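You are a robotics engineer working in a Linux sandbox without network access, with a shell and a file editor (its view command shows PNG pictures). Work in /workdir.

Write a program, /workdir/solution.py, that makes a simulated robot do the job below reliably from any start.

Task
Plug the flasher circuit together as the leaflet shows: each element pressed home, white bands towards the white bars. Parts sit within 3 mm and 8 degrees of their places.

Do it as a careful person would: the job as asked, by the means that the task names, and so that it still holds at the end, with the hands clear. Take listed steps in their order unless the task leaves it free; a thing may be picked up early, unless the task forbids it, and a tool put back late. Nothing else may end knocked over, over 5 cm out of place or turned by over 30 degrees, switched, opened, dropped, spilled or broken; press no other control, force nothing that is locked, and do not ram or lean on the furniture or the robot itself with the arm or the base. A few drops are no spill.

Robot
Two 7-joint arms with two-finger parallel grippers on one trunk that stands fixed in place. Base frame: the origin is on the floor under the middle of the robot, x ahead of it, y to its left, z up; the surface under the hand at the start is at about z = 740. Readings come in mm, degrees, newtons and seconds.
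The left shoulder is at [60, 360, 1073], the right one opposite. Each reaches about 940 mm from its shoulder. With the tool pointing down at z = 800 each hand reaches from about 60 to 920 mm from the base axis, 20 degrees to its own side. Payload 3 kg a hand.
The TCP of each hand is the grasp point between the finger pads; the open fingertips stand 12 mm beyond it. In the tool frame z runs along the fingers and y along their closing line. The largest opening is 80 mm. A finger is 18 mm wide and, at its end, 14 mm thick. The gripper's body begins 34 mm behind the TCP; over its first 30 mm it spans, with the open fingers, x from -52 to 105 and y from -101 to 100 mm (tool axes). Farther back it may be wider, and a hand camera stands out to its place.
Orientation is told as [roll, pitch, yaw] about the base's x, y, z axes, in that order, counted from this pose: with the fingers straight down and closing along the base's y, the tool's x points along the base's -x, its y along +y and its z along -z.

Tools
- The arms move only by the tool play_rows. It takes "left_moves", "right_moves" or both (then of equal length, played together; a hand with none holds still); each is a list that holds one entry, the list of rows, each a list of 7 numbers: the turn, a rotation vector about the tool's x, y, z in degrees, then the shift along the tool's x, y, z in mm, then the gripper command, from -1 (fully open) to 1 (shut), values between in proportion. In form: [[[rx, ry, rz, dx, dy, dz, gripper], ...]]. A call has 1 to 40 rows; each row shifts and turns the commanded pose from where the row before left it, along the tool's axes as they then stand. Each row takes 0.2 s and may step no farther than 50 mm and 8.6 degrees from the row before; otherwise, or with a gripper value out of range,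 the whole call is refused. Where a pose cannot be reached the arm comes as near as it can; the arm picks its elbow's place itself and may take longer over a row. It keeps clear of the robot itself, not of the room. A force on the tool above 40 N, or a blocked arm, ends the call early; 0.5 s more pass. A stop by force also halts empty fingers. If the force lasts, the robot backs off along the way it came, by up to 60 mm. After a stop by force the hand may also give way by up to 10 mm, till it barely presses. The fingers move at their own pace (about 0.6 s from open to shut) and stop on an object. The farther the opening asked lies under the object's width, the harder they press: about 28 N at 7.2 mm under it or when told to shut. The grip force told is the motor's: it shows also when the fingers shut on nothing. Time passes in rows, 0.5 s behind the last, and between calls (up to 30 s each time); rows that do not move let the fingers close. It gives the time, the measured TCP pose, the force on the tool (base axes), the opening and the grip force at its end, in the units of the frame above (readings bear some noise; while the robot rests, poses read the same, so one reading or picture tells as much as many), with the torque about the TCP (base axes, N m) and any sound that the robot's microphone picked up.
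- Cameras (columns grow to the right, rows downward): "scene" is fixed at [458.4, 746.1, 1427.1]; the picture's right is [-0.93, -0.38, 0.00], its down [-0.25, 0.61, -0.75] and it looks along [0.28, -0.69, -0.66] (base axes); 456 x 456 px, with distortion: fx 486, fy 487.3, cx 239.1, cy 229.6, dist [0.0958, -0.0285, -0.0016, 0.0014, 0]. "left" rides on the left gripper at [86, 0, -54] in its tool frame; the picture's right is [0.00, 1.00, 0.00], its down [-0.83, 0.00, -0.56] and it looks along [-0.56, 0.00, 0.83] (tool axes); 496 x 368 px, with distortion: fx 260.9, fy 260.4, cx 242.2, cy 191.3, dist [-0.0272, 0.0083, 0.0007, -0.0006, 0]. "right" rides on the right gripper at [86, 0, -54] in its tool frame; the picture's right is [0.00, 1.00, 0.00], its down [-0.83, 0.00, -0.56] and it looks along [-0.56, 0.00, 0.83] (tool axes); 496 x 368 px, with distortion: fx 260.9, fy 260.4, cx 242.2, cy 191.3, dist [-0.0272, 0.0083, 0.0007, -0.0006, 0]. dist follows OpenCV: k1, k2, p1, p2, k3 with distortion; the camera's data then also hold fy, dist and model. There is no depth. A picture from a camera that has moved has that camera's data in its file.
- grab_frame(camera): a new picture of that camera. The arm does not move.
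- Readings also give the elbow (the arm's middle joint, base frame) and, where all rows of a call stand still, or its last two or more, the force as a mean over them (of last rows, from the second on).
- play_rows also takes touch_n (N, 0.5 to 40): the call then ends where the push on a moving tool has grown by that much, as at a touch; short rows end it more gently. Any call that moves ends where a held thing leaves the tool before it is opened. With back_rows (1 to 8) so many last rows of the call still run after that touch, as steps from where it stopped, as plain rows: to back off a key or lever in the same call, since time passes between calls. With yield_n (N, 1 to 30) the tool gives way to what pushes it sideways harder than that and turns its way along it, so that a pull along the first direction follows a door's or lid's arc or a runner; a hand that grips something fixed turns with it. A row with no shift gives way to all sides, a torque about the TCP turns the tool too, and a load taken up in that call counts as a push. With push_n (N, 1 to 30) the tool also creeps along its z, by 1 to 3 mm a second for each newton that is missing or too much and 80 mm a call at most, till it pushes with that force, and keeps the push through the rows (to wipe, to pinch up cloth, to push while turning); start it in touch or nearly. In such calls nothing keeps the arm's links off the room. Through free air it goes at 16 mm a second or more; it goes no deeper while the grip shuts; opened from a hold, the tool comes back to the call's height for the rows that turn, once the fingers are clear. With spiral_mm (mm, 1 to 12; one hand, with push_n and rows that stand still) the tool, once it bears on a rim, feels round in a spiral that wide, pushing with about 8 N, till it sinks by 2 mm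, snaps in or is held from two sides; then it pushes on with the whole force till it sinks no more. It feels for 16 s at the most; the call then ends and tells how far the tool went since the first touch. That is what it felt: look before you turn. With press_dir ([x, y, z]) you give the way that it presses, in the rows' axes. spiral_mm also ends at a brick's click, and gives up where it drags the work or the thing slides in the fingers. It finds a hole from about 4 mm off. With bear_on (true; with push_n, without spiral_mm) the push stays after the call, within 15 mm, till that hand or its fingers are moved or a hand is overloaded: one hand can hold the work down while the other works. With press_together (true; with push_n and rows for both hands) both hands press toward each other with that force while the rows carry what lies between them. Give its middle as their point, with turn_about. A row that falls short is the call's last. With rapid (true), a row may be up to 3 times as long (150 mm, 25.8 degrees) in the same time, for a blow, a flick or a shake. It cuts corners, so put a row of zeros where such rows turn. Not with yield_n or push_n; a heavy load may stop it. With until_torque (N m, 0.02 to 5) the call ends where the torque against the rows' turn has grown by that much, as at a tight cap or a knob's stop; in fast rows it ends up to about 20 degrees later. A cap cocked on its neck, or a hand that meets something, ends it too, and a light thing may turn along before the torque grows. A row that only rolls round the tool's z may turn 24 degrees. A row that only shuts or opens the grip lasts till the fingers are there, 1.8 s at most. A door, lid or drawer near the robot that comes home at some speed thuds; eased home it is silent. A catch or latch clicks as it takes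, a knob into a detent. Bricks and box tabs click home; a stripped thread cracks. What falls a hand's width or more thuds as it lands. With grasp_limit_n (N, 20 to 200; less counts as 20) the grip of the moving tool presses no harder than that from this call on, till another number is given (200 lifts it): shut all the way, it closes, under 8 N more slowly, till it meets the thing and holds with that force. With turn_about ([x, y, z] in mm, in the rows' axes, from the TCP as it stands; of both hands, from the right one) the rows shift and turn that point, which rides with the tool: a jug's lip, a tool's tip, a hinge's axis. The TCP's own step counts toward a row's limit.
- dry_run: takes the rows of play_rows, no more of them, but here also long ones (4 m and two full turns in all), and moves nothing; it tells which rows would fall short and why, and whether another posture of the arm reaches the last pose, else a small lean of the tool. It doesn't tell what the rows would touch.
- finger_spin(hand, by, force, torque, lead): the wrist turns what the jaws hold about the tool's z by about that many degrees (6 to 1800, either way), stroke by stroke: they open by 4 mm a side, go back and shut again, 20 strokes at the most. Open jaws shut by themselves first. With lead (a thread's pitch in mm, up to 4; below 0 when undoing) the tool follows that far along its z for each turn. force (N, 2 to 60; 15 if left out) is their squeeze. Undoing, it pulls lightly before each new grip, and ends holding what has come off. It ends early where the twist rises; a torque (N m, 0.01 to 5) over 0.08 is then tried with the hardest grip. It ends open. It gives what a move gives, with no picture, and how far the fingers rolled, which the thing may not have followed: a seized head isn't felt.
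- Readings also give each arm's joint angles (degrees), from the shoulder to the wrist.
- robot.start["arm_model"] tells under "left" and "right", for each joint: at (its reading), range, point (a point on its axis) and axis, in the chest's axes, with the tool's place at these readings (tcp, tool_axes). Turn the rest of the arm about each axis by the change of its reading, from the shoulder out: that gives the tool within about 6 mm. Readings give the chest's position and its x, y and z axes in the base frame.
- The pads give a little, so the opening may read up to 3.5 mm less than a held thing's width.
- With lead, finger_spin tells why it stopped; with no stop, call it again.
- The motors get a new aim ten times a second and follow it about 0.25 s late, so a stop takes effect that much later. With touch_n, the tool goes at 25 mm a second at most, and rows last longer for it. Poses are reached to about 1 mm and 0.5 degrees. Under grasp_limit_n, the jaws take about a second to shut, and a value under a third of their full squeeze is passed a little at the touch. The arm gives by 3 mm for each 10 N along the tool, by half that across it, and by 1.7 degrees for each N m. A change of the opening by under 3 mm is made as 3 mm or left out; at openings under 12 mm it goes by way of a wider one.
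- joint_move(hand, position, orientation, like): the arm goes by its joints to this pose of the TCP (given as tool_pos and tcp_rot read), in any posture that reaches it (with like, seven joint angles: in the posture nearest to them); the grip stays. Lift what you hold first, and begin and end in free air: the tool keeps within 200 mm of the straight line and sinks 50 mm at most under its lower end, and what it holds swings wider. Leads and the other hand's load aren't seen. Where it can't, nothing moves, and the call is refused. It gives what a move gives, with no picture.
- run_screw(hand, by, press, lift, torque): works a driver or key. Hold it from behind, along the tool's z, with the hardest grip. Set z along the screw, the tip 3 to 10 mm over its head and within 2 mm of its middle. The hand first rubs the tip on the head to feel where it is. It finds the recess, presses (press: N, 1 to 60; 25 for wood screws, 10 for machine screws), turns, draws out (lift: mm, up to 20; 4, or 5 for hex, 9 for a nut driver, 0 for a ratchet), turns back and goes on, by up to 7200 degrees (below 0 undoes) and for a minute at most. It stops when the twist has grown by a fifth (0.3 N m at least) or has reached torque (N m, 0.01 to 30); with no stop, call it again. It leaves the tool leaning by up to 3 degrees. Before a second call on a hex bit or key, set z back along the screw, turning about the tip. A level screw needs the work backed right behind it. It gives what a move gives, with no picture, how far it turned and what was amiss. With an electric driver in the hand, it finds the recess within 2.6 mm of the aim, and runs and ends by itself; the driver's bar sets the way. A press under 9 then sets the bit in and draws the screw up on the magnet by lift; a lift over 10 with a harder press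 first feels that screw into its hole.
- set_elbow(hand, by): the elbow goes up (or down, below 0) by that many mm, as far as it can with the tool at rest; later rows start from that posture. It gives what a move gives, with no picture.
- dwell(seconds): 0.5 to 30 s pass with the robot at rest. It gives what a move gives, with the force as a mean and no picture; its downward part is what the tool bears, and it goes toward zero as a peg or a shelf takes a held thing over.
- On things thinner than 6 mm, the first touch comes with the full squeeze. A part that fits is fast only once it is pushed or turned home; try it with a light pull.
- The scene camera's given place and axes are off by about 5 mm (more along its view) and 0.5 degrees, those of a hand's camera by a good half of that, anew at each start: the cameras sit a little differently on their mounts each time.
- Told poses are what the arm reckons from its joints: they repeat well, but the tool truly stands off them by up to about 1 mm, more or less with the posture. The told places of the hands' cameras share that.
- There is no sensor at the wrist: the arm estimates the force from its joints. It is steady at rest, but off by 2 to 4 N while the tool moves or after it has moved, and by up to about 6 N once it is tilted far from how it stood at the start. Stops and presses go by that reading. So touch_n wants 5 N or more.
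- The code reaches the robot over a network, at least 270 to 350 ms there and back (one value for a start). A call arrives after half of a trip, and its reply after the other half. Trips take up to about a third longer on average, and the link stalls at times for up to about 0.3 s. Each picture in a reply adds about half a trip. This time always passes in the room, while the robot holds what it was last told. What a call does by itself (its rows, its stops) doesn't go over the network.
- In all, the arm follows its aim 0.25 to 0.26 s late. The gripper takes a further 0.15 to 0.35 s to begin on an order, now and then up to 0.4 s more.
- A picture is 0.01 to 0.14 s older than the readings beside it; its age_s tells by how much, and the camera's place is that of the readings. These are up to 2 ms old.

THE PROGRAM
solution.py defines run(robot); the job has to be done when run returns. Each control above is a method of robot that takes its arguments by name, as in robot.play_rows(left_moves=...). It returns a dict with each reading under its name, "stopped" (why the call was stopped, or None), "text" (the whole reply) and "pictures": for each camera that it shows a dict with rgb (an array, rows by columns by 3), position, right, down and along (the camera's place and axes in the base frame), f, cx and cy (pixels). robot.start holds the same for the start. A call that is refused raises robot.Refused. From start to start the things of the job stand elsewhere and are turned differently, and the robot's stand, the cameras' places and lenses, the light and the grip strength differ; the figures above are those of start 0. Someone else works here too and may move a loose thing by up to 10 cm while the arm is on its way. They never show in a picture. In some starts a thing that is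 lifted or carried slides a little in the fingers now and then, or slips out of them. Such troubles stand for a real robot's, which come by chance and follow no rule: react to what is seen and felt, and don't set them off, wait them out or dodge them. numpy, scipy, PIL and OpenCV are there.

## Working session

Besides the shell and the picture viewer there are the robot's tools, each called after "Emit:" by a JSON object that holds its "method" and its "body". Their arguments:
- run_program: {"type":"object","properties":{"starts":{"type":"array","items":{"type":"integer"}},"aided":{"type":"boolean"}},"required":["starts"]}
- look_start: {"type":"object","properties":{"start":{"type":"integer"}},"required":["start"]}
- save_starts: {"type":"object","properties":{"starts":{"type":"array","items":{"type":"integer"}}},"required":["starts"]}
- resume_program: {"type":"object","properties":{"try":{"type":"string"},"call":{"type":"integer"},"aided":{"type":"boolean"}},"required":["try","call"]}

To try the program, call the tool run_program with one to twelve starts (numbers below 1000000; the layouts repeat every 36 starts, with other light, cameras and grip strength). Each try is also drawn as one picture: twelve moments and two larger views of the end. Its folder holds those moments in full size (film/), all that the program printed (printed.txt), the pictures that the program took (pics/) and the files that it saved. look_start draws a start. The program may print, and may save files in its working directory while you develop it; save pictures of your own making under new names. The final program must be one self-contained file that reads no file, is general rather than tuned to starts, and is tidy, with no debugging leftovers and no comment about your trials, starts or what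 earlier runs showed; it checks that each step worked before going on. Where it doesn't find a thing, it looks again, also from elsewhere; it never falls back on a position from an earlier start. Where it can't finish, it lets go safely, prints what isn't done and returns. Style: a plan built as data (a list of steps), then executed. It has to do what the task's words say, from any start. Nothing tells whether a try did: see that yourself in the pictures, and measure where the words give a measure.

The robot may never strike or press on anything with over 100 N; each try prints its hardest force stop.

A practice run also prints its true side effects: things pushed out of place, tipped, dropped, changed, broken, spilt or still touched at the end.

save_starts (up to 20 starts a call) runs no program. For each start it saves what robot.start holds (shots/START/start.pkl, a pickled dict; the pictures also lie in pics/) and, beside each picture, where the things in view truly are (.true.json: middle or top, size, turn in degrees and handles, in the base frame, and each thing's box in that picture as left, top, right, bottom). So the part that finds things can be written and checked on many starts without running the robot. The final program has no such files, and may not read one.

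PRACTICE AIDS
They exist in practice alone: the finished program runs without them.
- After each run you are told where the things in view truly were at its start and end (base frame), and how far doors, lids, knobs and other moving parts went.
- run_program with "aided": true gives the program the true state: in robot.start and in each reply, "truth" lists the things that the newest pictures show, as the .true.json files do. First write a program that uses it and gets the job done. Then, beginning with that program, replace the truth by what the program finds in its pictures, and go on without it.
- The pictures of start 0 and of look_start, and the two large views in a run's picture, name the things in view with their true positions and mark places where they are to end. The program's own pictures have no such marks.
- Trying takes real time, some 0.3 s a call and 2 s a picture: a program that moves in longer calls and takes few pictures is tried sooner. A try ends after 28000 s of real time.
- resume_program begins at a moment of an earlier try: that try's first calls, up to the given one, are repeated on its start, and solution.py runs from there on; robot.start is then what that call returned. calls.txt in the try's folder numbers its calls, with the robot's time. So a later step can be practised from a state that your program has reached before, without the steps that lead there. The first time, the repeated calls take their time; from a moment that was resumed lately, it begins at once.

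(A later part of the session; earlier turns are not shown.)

View /workdir/runs/014_start0/film.png

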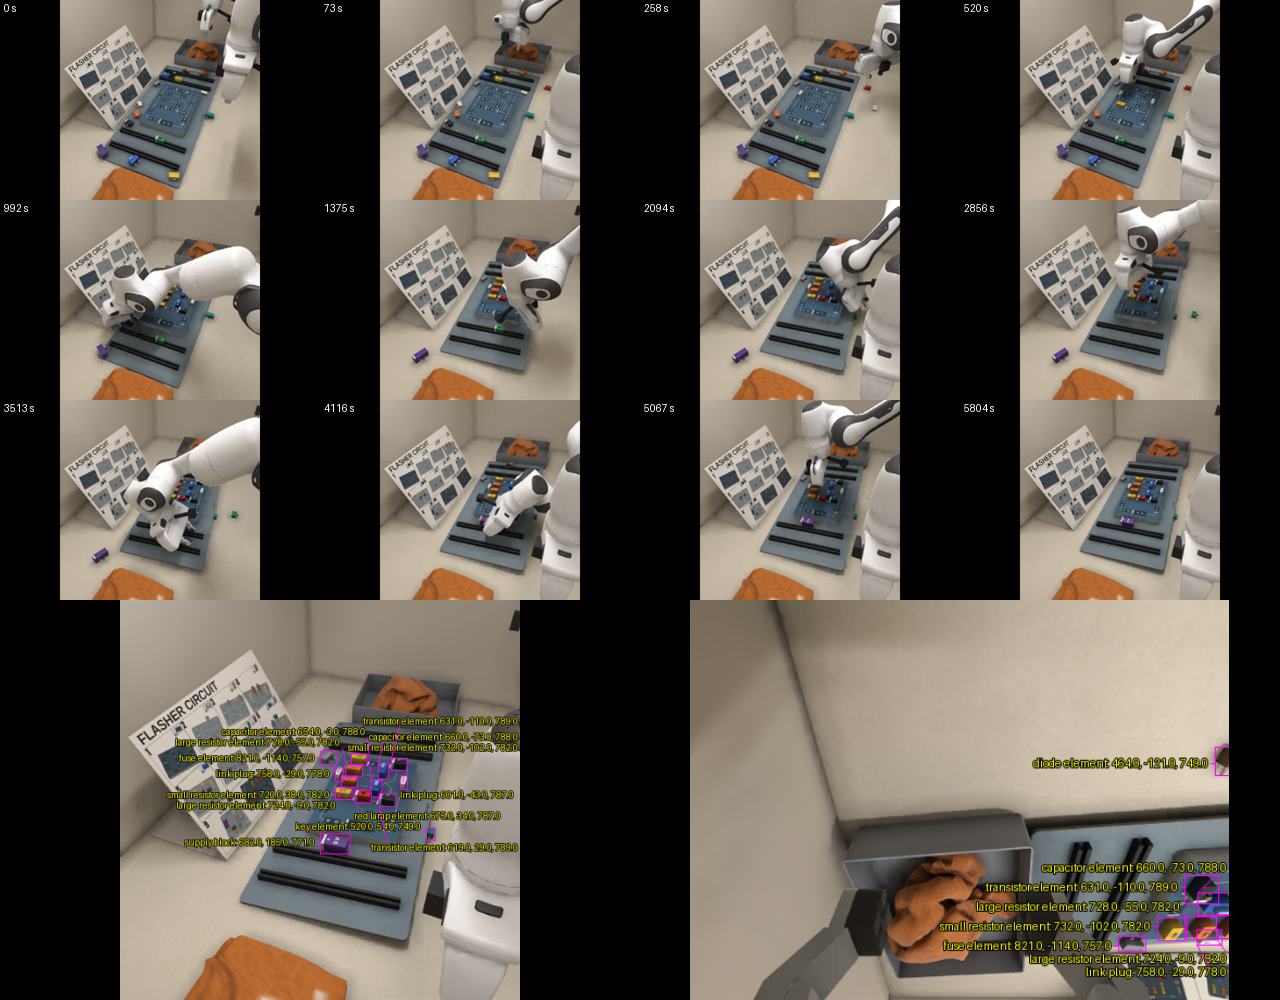

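```bash
cd /workdir; awk '$2>1165 && $2<1235' runs/014_start0/calls.txt | tr '\n' ';'; ls runs/014_start0/pics | wc -l; ls runs/014_start0/pics | grep png | awk -F_ '$1>640 && $1<760' | tr '\n' ' '; ls runs/014_start0/film; cat runs/014_start0/pics/$(ls runs/014_start0/pics | grep json | sed -n 100p); grep -n -A8 'green lamp at \[-25' runs/014_start0/printed.txt | cut -c1-200; du -sh runs
```

```text
519 1165.8 s play_rows;520 1173.7 s play_rows;521 1175.1 s play_rows;522 1176.6 s play_rows;523 1177.1 s grab_frame;524 1179.8 s joint_move;525 1180.1 s grab_frame;526 1183.8 s play_rows;527 1185.7 s play_rows;528 1187.6 s play_rows;529 1190.3 s joint_move;530 1192.9 s joint_move;531 1193.4 s grab_frame;532 1196.8 s joint_move;533 1197.2 s grab_frame;534 1200.4 s joint_move;535 1200.8 s grab_frame;536 1210.5 s joint_move;537 1210.9 s grab_frame;538 1213.9 s joint_move;539 1214.3 s grab_frame;540 1218.8 s joint_move;541 1219.2 s grab_frame;542 1221.8 s play_rows;543 1224.6 s joint_move;544 1225.0 s grab_frame;545 1226.7 s joint_move;546 1227.0 s grab_frame;547 1229.9 s joint_move;548 1230.3 s grab_frame;549 1233.3 s joint_move;550 1233.8 s grab_frame;2096
641_right.png 643_right.png 645_right.png 647_right.png 649_right.png 652_right.png 654_right.png 656_right.png 660_left.png 663_left.png 665_left.png 667_left.png 669_left.png 671_left.png 673_left.png 675_left.png 677_left.png 679_left.png 682_left.png 684_left.png 686_left.png 689_left.png 691_left.png 693_left.png 695_left.png 697_left.png 699_left.png 701_left.png 703_left.png 705_left.png 707_left.png 710_right.png 712_right.png 714_right.png 716_right.png 718_right.png 720_right.png 722_right.png 725_right.png 727_right.png 729_right.png 731_right.png 734_right.png 736_right.png 740_left.png 751_left.png 753_left.png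 755_left.png 757_left.png 00_0s.png
01_73s.png
02_258s.png
03_520s.png
04_992s.png
05_1375s.png
06_2094s.png
07_2856s.png
08_3513s.png
09_4116s.png
10_5067s.png
11_5804s.png
{"position": [670.3, -192.6, 982.0], "right": [-0.0021, 1.0, -0.0029], "down": [0.8749, 0.0032, 0.4843], "along": [0.4843, -0.0015, -0.8749], "f": 260.9, "cx": 242.2, "cy": 191.3, "fy": 260.4, "dist": [-0.0272, 0.0083, 0.0007, -0.0006, 0], "model": "radial", "age_s": 0.118}143:green lamp at [-25. 200.  -1.]: left (1, 0, 1) ['pick', 'pass', 'pass', 'plug'] t=1176.6 w=5555
144-  before the pick: 1.19 0.34 [ 1.2  0.2 -0.4 -0.4 -0.1  0.9]
145-  pass 4.4 t=1187.6
146-  TROUBLE the left arm was stopped on its way: stopped (left hand): the held thing left the tool; the commanded pose is now the measured one
147-  examined the green lamp: 1.35 0.20 [  1.   0.  -0. 179.   2.  -1.]
148-  examined the diode: 0.67 0.34 [ 1. -2. -1. -1. -0.  0.]
149-green lamp at [-77. 131.  12.]: left (0, 135, 1) ['pick', 'pass', 'plug'] t=1315.6 w=6227
150-  before the pick: 1.13 -0.25 [-1.   0.1 -0.1 -0.1 -0.   0.8]
151-  TROUBLE the green lamp does not lie as expected
945M	runs
```

```bash
cd /workdir; ls; wc -l src/*.py solution.py; cat src/10_base.py src/15_kit.py
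```

```text
__pycache__
ba0.py
bd0.py
build.py
col.pkl
collect.py
dev.py
exp1.py
geo.py
kin0.py
lib0.py
mont.py
parts0.pkl
parts1.pkl
parts10.pkl
parts11.pkl
parts13.pkl
parts14.pkl
parts15.pkl
parts19.pkl
parts2.pkl
parts25.pkl
parts3.pkl
parts30.pkl
parts31.pkl
parts34.pkl
parts4.pkl
parts5.pkl
pics
rows0.pkl
rows13.pkl
runs
shots
solution.py
src
start0
t.py
t_ba.py
t_fit.py
t_hard.py
t_off.py
t_plan.py
t_pro.py
t_rows.py
t_search.py
t_see.py
t_why.py
up.py
v
   263 src/10_base.py
    95 src/15_kit.py
    94 src/20_board.py
   402 src/30_sight.py
   313 src/40_plan.py
   120 src/50_arms.py
   435 src/60_job.py
  1722 solution.py
  3444 total
"""Plugs the flasher circuit together in the leaflet's order.

The hand cameras are calibrated on the board's sockets, every element is found by fitting its
shape to several pictures, and a small planner chooses how to bring it upright into the hand
that reaches its place: directly, from hand to hand, or by way of the free table.
Lengths are in mm; poses are 4 x 4 matrices in the base frame.
"""
from dataclasses import dataclass, replace
from functools import cache
from itertools import product

import cv2
import numpy as np
from scipy.optimize import least_squares
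from scipy.spatial.transform import Rotation

# ---------------------------------------------------------------- poses

X, Y, Z = np.eye(3)
DOWN = np.diag([-1.0, 1.0, -1.0])


class Trouble(Exception):
    """A step did not go as it should."""


def pose(rot=None, at=(0, 0, 0)):
    out = np.eye(4)
    if rot is not None:
        out[:3, :3] = rot
    out[:3, 3] = at
    return out


def shift(*at):
    return pose(None, np.ravel(at))


def turn(axis, degrees):
    return pose(Rotation.from_rotvec(np.asarray(axis) * degrees, degrees=True).as_matrix())


def nudge(step):
    """The pose for a shift (mm) and a rotation vector (degrees)."""
    return pose(cv2.Rodrigues(np.radians(step[3:6]))[0], step[:3])


def difference(a, b):
    """The step, in a's axes, that leads from pose a to pose b."""
    d = inv(a) @ b
    return np.r_[d[:3, 3], Rotation.from_matrix(d[:3, :3]).as_rotvec(degrees=True)]


def inv(T):
    return np.linalg.inv(T)


def apply(T, points):
    return points @ T[..., :3, :3].swapaxes(-1, -2) + (T[..., None, :3, 3] if T.ndim > 2 else T[:3, 3])


def unit(v):
    return v / (np.linalg.norm(v, axis=-1, keepdims=True) + 1e-12)


def tool_pose(at, rpy):
    return pose(Rotation.from_euler("xyz", rpy, degrees=True).as_matrix() @ DOWN, at)


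def norm(v):
    return np.linalg.norm(v, axis=-1)


# ---------------------------------------------------------------- boxes
# A box is the 4 x 4 matrix that maps the cube from -1 to 1 onto it.

CORNERS = np.array([[i, j, k] for i in (-1, 1) for j in (-1, 1) for k in (-1, 1)], float)


def box(*spans):
    """The box with these (from, to) spans in x, y and z; one number spans both ways."""
    spans = np.array([(-s, s) if np.isscalar(s) else s for s in spans], float)
    return pose(np.diag(np.ptp(spans, axis=1) / 2), spans.mean(1))


def gaps(a, b):
    """How far boxes a and b (broadcast against each other) are apart at least; below 0 they overlap."""
    a, b = np.broadcast_arrays(a, b)
    sides_a, sides_b = a[..., :3, :3].swapaxes(-1, -2), b[..., :3, :3].swapaxes(-1, -2)
    both = np.concatenate([sides_a, sides_b], -2)
    crossed = np.cross(sides_a[..., :, None, :], sides_b[..., None, :, :]).reshape(*a.shape[:-2], 9, 3)
    axes = unit(np.concatenate([both, crossed + 1e-6 * sides_a[..., [0] * 9, :]], -2))
    apart = abs(axes @ (a[..., :3, 3:] - b[..., :3, 3:]))[..., 0]
    return (apart - abs(axes @ both.swapaxes(-1, -2)).sum(-1)).max(-1)


def clearance(poses, shape, obstacles, enough=10.0):
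    """How far the shape (some boxes) stays from the obstacles in each of these poses, up to enough."""
    moved, out = poses[:, None] @ shape, np.full(len(poses), enough)
    if not moved.size:
        return out
    middle, reach = moved[..., :3, 3], abs(moved[..., :3, :3]).sum(-1)
    low, high = middle - reach - enough, middle + reach + enough
    lowest, highest = low.min((0, 1)), high.max((0, 1))
    for obstacle in obstacles:
        centre, size = obstacle[:3, 3], abs(obstacle[:3, :3]).sum(-1)
        if (lowest < centre + size).all() and (highest > centre - size).all():
            n, m = np.nonzero(((low < centre + size) & (high > centre - size)).all(-1))
            np.minimum.at(out, n, gaps(moved[n, m], obstacle))
    return out


def cast(origin, rays, boxes):
    """For each ray the distance to the first box that it meets, and that box's index (-1: none)."""
    depth, index = np.full(rays.shape[:-1], 1e4, np.float32), np.full(rays.shape[:-1], -1)
    flat = np.moveaxis(rays, -1, 0).astype(np.float32)
    for k, back in enumerate(inv(boxes).astype(np.float32)):
        near, far = np.float32(0), depth
        for start, row in zip(apply(back, np.float32(origin)), back[:3, :3]):
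            pace = 1 / (np.tensordot(row, flat, 1) + np.float32(1e-12))
            near, far = np.maximum(near, -start * pace - abs(pace)), np.minimum(far, -start * pace + abs(pace))
        hit = near < far
        depth[hit], index[hit] = near[hit], k
    return depth, index


# ---------------------------------------------------------------- the arms' kinematics

class Chain:
    """An arm's joints, from the model that the robot gives. Works on many postures at once."""

    def __init__(self, start, side):
        model = start["arm_model"][side]
        chest = pose(np.array(start["chest axes"]).T, start["chest position"])
        self.zero = np.radians(model["at"])
        self.low, self.high = np.radians(model["range"]).T
        self.axes = unit(np.array(model["axis"]) @ chest[:3, :3].T)
        self.points = apply(chest, np.array(model["point"]))
        self.tool = chest @ pose(Rotation.from_matrix(np.array(model["tool_axes"]).T).as_matrix(), model["tcp"])
        self.cross = np.array([np.cross(np.eye(3), a) for a in self.axes])
        self.sense = np.sign(self.axes[0, 2])

    def forward(self, q):
        """Tool poses, joint axes and joint places."""
        rot, at, axes, points = np.tile(np.eye(3), (len(q), 1, 1)), np.zeros((len(q), 3)), [], []
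        for j, K in enumerate(self.cross):
            angle = (q[:, j] - self.zero[j])[:, None, None]
            points.append(rot @ self.points[j] + at)
            axes.append(rot @ self.axes[j])
            rot = rot @ (np.eye(3) + np.sin(angle) * K + (1 - np.cos(angle)) * (K @ K))
            at = points[-1] - rot @ self.points[j]
        T = np.tile(np.eye(4), (len(q), 1, 1))
        T[:, :3, :3], T[:, :3, 3] = rot, at
        return T @ self.tool, np.stack(axes, 1), np.stack(points, 1)

    def follow(self, q, goals, rounds=8, ease=0.0):
        """Goes from postures q to the goals by least joint motion; ease relaxes the elbow too."""
        low, high = self.low + np.radians([4, 4, 4, 27, 4, 6, 4]), self.high - np.radians([4, 4, 4, 16, 4, 4, 4])
        for k in range(rounds + 1):
            T, axes, points = self.forward(q)
            spin = Rotation.from_matrix(goals[:, :3, :3] @ T[:, :3, :3].swapaxes(1, 2)).as_rotvec()
            error = np.c_[(goals[:, :3, 3] - T[:, :3, 3]) / 300, spin]
            if k == rounds:
                return q, norm(error) < 0.002
            J = np.concatenate([np.cross(axes, T[:, None, :3, 3] - points) / 300, axes], 2)
            pull = np.zeros_like(q)
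            if k < rounds - 6:
                edge = np.clip(low + 0.35 - q, 0, None) - np.clip(q - high + 0.35, 0, None)
                pull = ease * (2 * edge * [1, 1, 1, 0, 1, 1, 1] - q * [0, 0, 0.6, 0, 0.1, 0, 0])
            want = error - np.einsum("nji,nj->ni", J, pull)
            gain = np.linalg.solve(J.swapaxes(1, 2) @ J + 1e-4 * np.eye(6), want[..., None])
            step = (J @ gain)[..., 0] + pull
            step /= np.maximum(1, abs(step).max(1, keepdims=True) / 0.35)
            q = np.clip(q + step, low, high)

    def solve(self, goals):
        """An easy posture for each goal, and its strain (inf where it is out of reach)."""
        goals = np.asarray(goals).reshape(-1, 4, 4)
        if not len(goals):
            return np.zeros((0, 7)), np.zeros(0)
        out = goals[:, :3, 3] - 150 * goals[:, :3, 2] - self.points[0]
        q = np.tile(np.radians([0.0, 25, 0, 110, 0, 55, 0]), (len(goals), 1))
        q[:, 0] = self.sense * np.arctan2(out[:, 1], out[:, 0])
        rest = self.forward(q)[0][:, :3, :3].swapaxes(1, 2) @ goals[:, :3, :3]
        q[:, 6] = np.arctan2(rest[:, 1, 0] - rest[:, 0, 1], rest[:, 0, 0] + rest[:, 1, 1])
        q[:, 6] *= np.sign(self.axes[6] @ self.tool[:3, 2])
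        middle = (self.low[6] + self.high[6]) / 2
        q[:, 6] = (q[:, 6] - middle + np.pi) % (2 * np.pi) - np.pi + middle
        other = q.copy()
        other[:, 6] -= 2 * np.pi * np.sign(q[:, 6] - middle)
        q, reached = self.follow(np.clip(np.r_[q, other], self.low, self.high), np.r_[goals, goals], 30, 0.5)
        strain = np.where(reached, self.strain(q), np.inf).reshape(2, -1)
        best = strain.argmin(0) * len(goals) + np.arange(len(goals))
        return q[best], strain.ravel()[best]

    def overreach(self, tools):
        """By about how much the arm is too short for these tool poses, whatever its last joint's range."""
        upper, lower = norm(np.diff(self.points[[0, 3, 5]], axis=0))
        behind = (self.tool[:3, 3] - self.points[5]) @ self.tool[:3, 2]
        beside = norm(np.cross(self.tool[:3, 3] - self.points[5], self.tool[:3, 2]))
        out = tools[:, :3, 3] - behind * tools[:, :3, 2] - self.points[0]
        return np.hypot((out * tools[:, :3, 2]).sum(1), norm(np.cross(out, tools[:, :3, 2])) - beside) - (upper + lower - 4)

    def balls(self, q):
        """Balls (middles and radii) that fill the arm from the elbow to the flange."""
        T, _, points = self.forward(q)
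        forearm = [points[:, 3] + share * (points[:, 5] - points[:, 3]) for share in (0, 0.25, 0.5, 0.75, 1)]
        wrist = [T[:, :3, 3] - back * T[:, :3, 2] for back in (215, 170, 125)]
        return np.stack(forearm + wrist, 1), np.array([80, 70, 70, 75, 65, 58, 58, 55])

    def room(self, q, obstacles):
        """How far the arm stays from these boxes in each posture."""
        middles, radii = self.balls(q)
        half = norm(obstacles[:, :3, :3].swapaxes(1, 2))
        local = apply(inv(obstacles), middles.reshape(-1, 3)) * half[:, None]
        return (norm(np.maximum(abs(local) - half[:, None], 0)).min(0).reshape(middles.shape[:2]) - radii).min(1)

    def strain(self, q):
        room = np.degrees(np.minimum(q - self.low - np.radians([0, 0, 0, 24, 0, 0, 0]), self.high - q))
        return (np.clip(1 - room / 30, 0, None) ** 2).sum(1) + 0.1 * q[:, 2] ** 2


# ---------------------------------------------------------------- pictures

MOUNT = pose(np.array([[0, 1, 0], [-0.8276, 0, -0.5613], [-0.5613, 0, 0.8276]]).T, (86, 0, -54))


class View:
    """A picture, freed of distortion, with the camera's pose as told and as calibrated."""

    def __init__(self, picture):
        self.focal = np.array([picture["f"], picture.get("fy", picture["f"])], float)
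        self.centre = np.array([picture["cx"], picture["cy"]], float)
        self.size = np.array(np.shape(picture["rgb"])[1::-1])
        K = np.r_[np.c_[np.diag(self.focal), self.centre], [Z]]
        maps = cv2.initUndistortRectifyMap(K, np.array(picture.get("dist", np.zeros(5)), float), None, K,
                                           tuple(map(int, self.size)), cv2.CV_32FC1)
        self.rgb = cv2.remap(np.ascontiguousarray(picture["rgb"], np.uint8), *maps, cv2.INTER_CUBIC,
                             borderMode=cv2.BORDER_REPLICATE)
        self.camera = pose(np.array([picture[k] for k in ("right", "down", "along")]).T, picture["position"])
        self.tool = None
        self.hands = np.zeros((0, 4, 4))

    def project(self, points, camera=None):
        camera = self.camera if camera is None else camera
        local = (points - camera[:3, 3]) @ camera[:3, :3]
        return local[..., :2] / np.maximum(local[..., 2:], 1.0) * self.focal + self.centre

    def rays(self, pixels):
        flat = (pixels - self.centre) / self.focal
        return unit(flat @ self.camera[:3, :2].T + self.camera[:3, 2])

    def inside(self, pixels, border=2):
        return ((pixels >= border) & (pixels <= self.size - 1 - border)).all(-1)


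def sample(image, pixels, mode=cv2.INTER_LINEAR):
    """The image's values at pixel places of any shape."""
    flat = pixels.reshape(-1, 2).astype(np.float32)
    count = len(flat)
    flat = np.r_[flat, np.zeros((-count % 512, 2), np.float32)].reshape(-1, 512, 2)
    values = cv2.remap(image, flat, None, mode, borderMode=cv2.BORDER_REPLICATE)
    return values.reshape(-1, *image.shape[2:])[:count].reshape(pixels.shape[:-1] + image.shape[2:])


# ---------------------------------------------------------------- the gripper

SIDES = ("left", "right")
OTHER = dict(zip(SIDES, SIDES[::-1]))
OUTWARD = dict(zip(SIDES, (1, -1)))
FINGER = np.array([box(9, (0, 15), (-10, 12)), box(10, (0, 19), (-22, -10)), box(11, (0, 26), (-36, -22))])
PALM = np.array([box(21, 104, (-60, -33)), box(32, 104, (-100, -60)), box((-55, -28), 19, (-84, -42)),
                 box((20, 80), 13, (-100, -60)), shift(90, 0, -66) @ turn(Y, -31) @ box(14, 14, 19)])


def fingers(gap):
    """Both fingers in the tool's frame, for one opening or several."""
    one = FINGER + np.multiply.outer(gap, np.outer([0, 0.5, 0, 0], [0, 0, 0, 1]))[..., None, :, :]
    return np.concatenate([one, np.diag([-1.0, -1, 1, 1]) @ one], -3)


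def gripper(gap, stroke=0.0):
    """The whole hand, or the room that it needs to come so far along its fingers."""
    both = fingers(gap)
    boxes = np.concatenate([both, np.broadcast_to(PALM, (*both.shape[:-3], *PALM.shape))], -3)
    boxes[..., :-1, 2, 2] += stroke / 2
    boxes[..., :-1, 2, 3] -= stroke / 2
    return boxes


# ---------------------------------------------------------------- the kit

PIN = 13.0


@dataclass(frozen=True, eq=False)
class Kind:
    """An element's looks. Its frame lies in the body's middle: x towards the band, z away from the pins."""
    name: str
    colour: tuple
    cap: tuple = (0, 0, 0)
    banded: bool = False
    size: tuple = (36, 18, 18)
    pins: tuple = (-9.5, 9.5)

    @property
    def half(self):
        return np.array(self.size) / 2

    @property
    def body(self):
        return box(*self.half)

    @property
    def boxes(self):
        top = self.half[2]
        cap = [box(self.cap[0] / 2, self.cap[1] / 2, (top, top + self.cap[2]))] if self.cap[2] else []
        return np.array([self.body, box(11.5, 2, (-top - PIN, -top))] + cap)


LINK = Kind("link", (230, 228, 223), (20, 2, 0), size=(31, 12, 18))
YELLOW = Kind("yellow resistor", (240, 199, 76), (20, 4, 4))
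ORANGE = Kind("orange resistor", (238, 142, 66), (20, 4, 4))
CAPACITOR = Kind("capacitor", (74, 117, 203), (18, 7, 9))
TRANSISTOR = Kind("transistor", (65, 65, 64), (8, 8, 7), True, pins=(-9.5, 0, 9.5))
RED = Kind("red lamp", (205, 72, 64), (8, 8, 10), True)
GREEN = Kind("green lamp", (86, 180, 105), (8, 8, 10), True)
KEY = Kind("key", (72, 157, 153), (11, 11, 7))
FUSE = Kind("fuse", (168, 174, 176), (20, 5, 5))
SUPPLY = Kind("supply", (113, 80, 146), banded=True, size=(54, 28, 20))
DIODE = Kind("diode", (137, 95, 69), (20, 4, 4), True)

# The leaflet's steps: what goes where on the board (x ahead, y to the left), and which way its band points.
LEAFLET = [
    (LINK, 80, -45, 90), (LINK, -78, -45, 90),
    (YELLOW, 48, 25, 0), (YELLOW, 48, -115, 0),
    (ORANGE, 48, -22, 0), (ORANGE, 48, -68, 0),
    (CAPACITOR, -22, -10, 90), (CAPACITOR, -22, -80, 90),
    (TRANSISTOR, -54, 25, 0), (TRANSISTOR, -54, -115, 0),
    (RED, 2, 25, 0), (GREEN, 2, -115, 0),
    (KEY, 78, 70, 90), (FUSE, 48, 112, 0),
    (SUPPLY, -14, 112, 0), (DIODE, -78, 70, 90),
]
KINDS = list(dict.fromkeys(kind for kind, *_ in LEAFLET))
SOCKETS = np.array([apply(shift(x, y, 0) @ turn(Z, yaw), pin * X) for kind, x, y, yaw in LEAFLET for pin in kind.pins])

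# What stands round the board, in the board's frame (its origin is the middle of its top).
BOARD_TOP, TABLE, MAT = 770.0, -30.0, -24.0
SURROUNDINGS = [
    ("table", box((-430, 700), 1200, (-130, TABLE))),
    ("mat", box((-150, 170), 340, (-130, MAT))),
    ("board", box(98, 140, (-130, 0))),
    *[("rail", box((-126.5, 153.5), (y + d - 3, y + d + 3), (-60, -10))) for y in (-275, -200, 200, 275) for d in (-5.5, 5.5)],
    ("leaflet", shift(182, 0, TABLE) @ turn(Y, 25) @ box((0, 10), 209, (0, 325))),
    ("leaflet", box((215, 330), 209, (TABLE, 30))),
    ("cloth", box((-150, 95), (368, 700), (TABLE, -2))),
    ("tray", box((-152, 133), (-620, -371), (TABLE, 42))),
]
```

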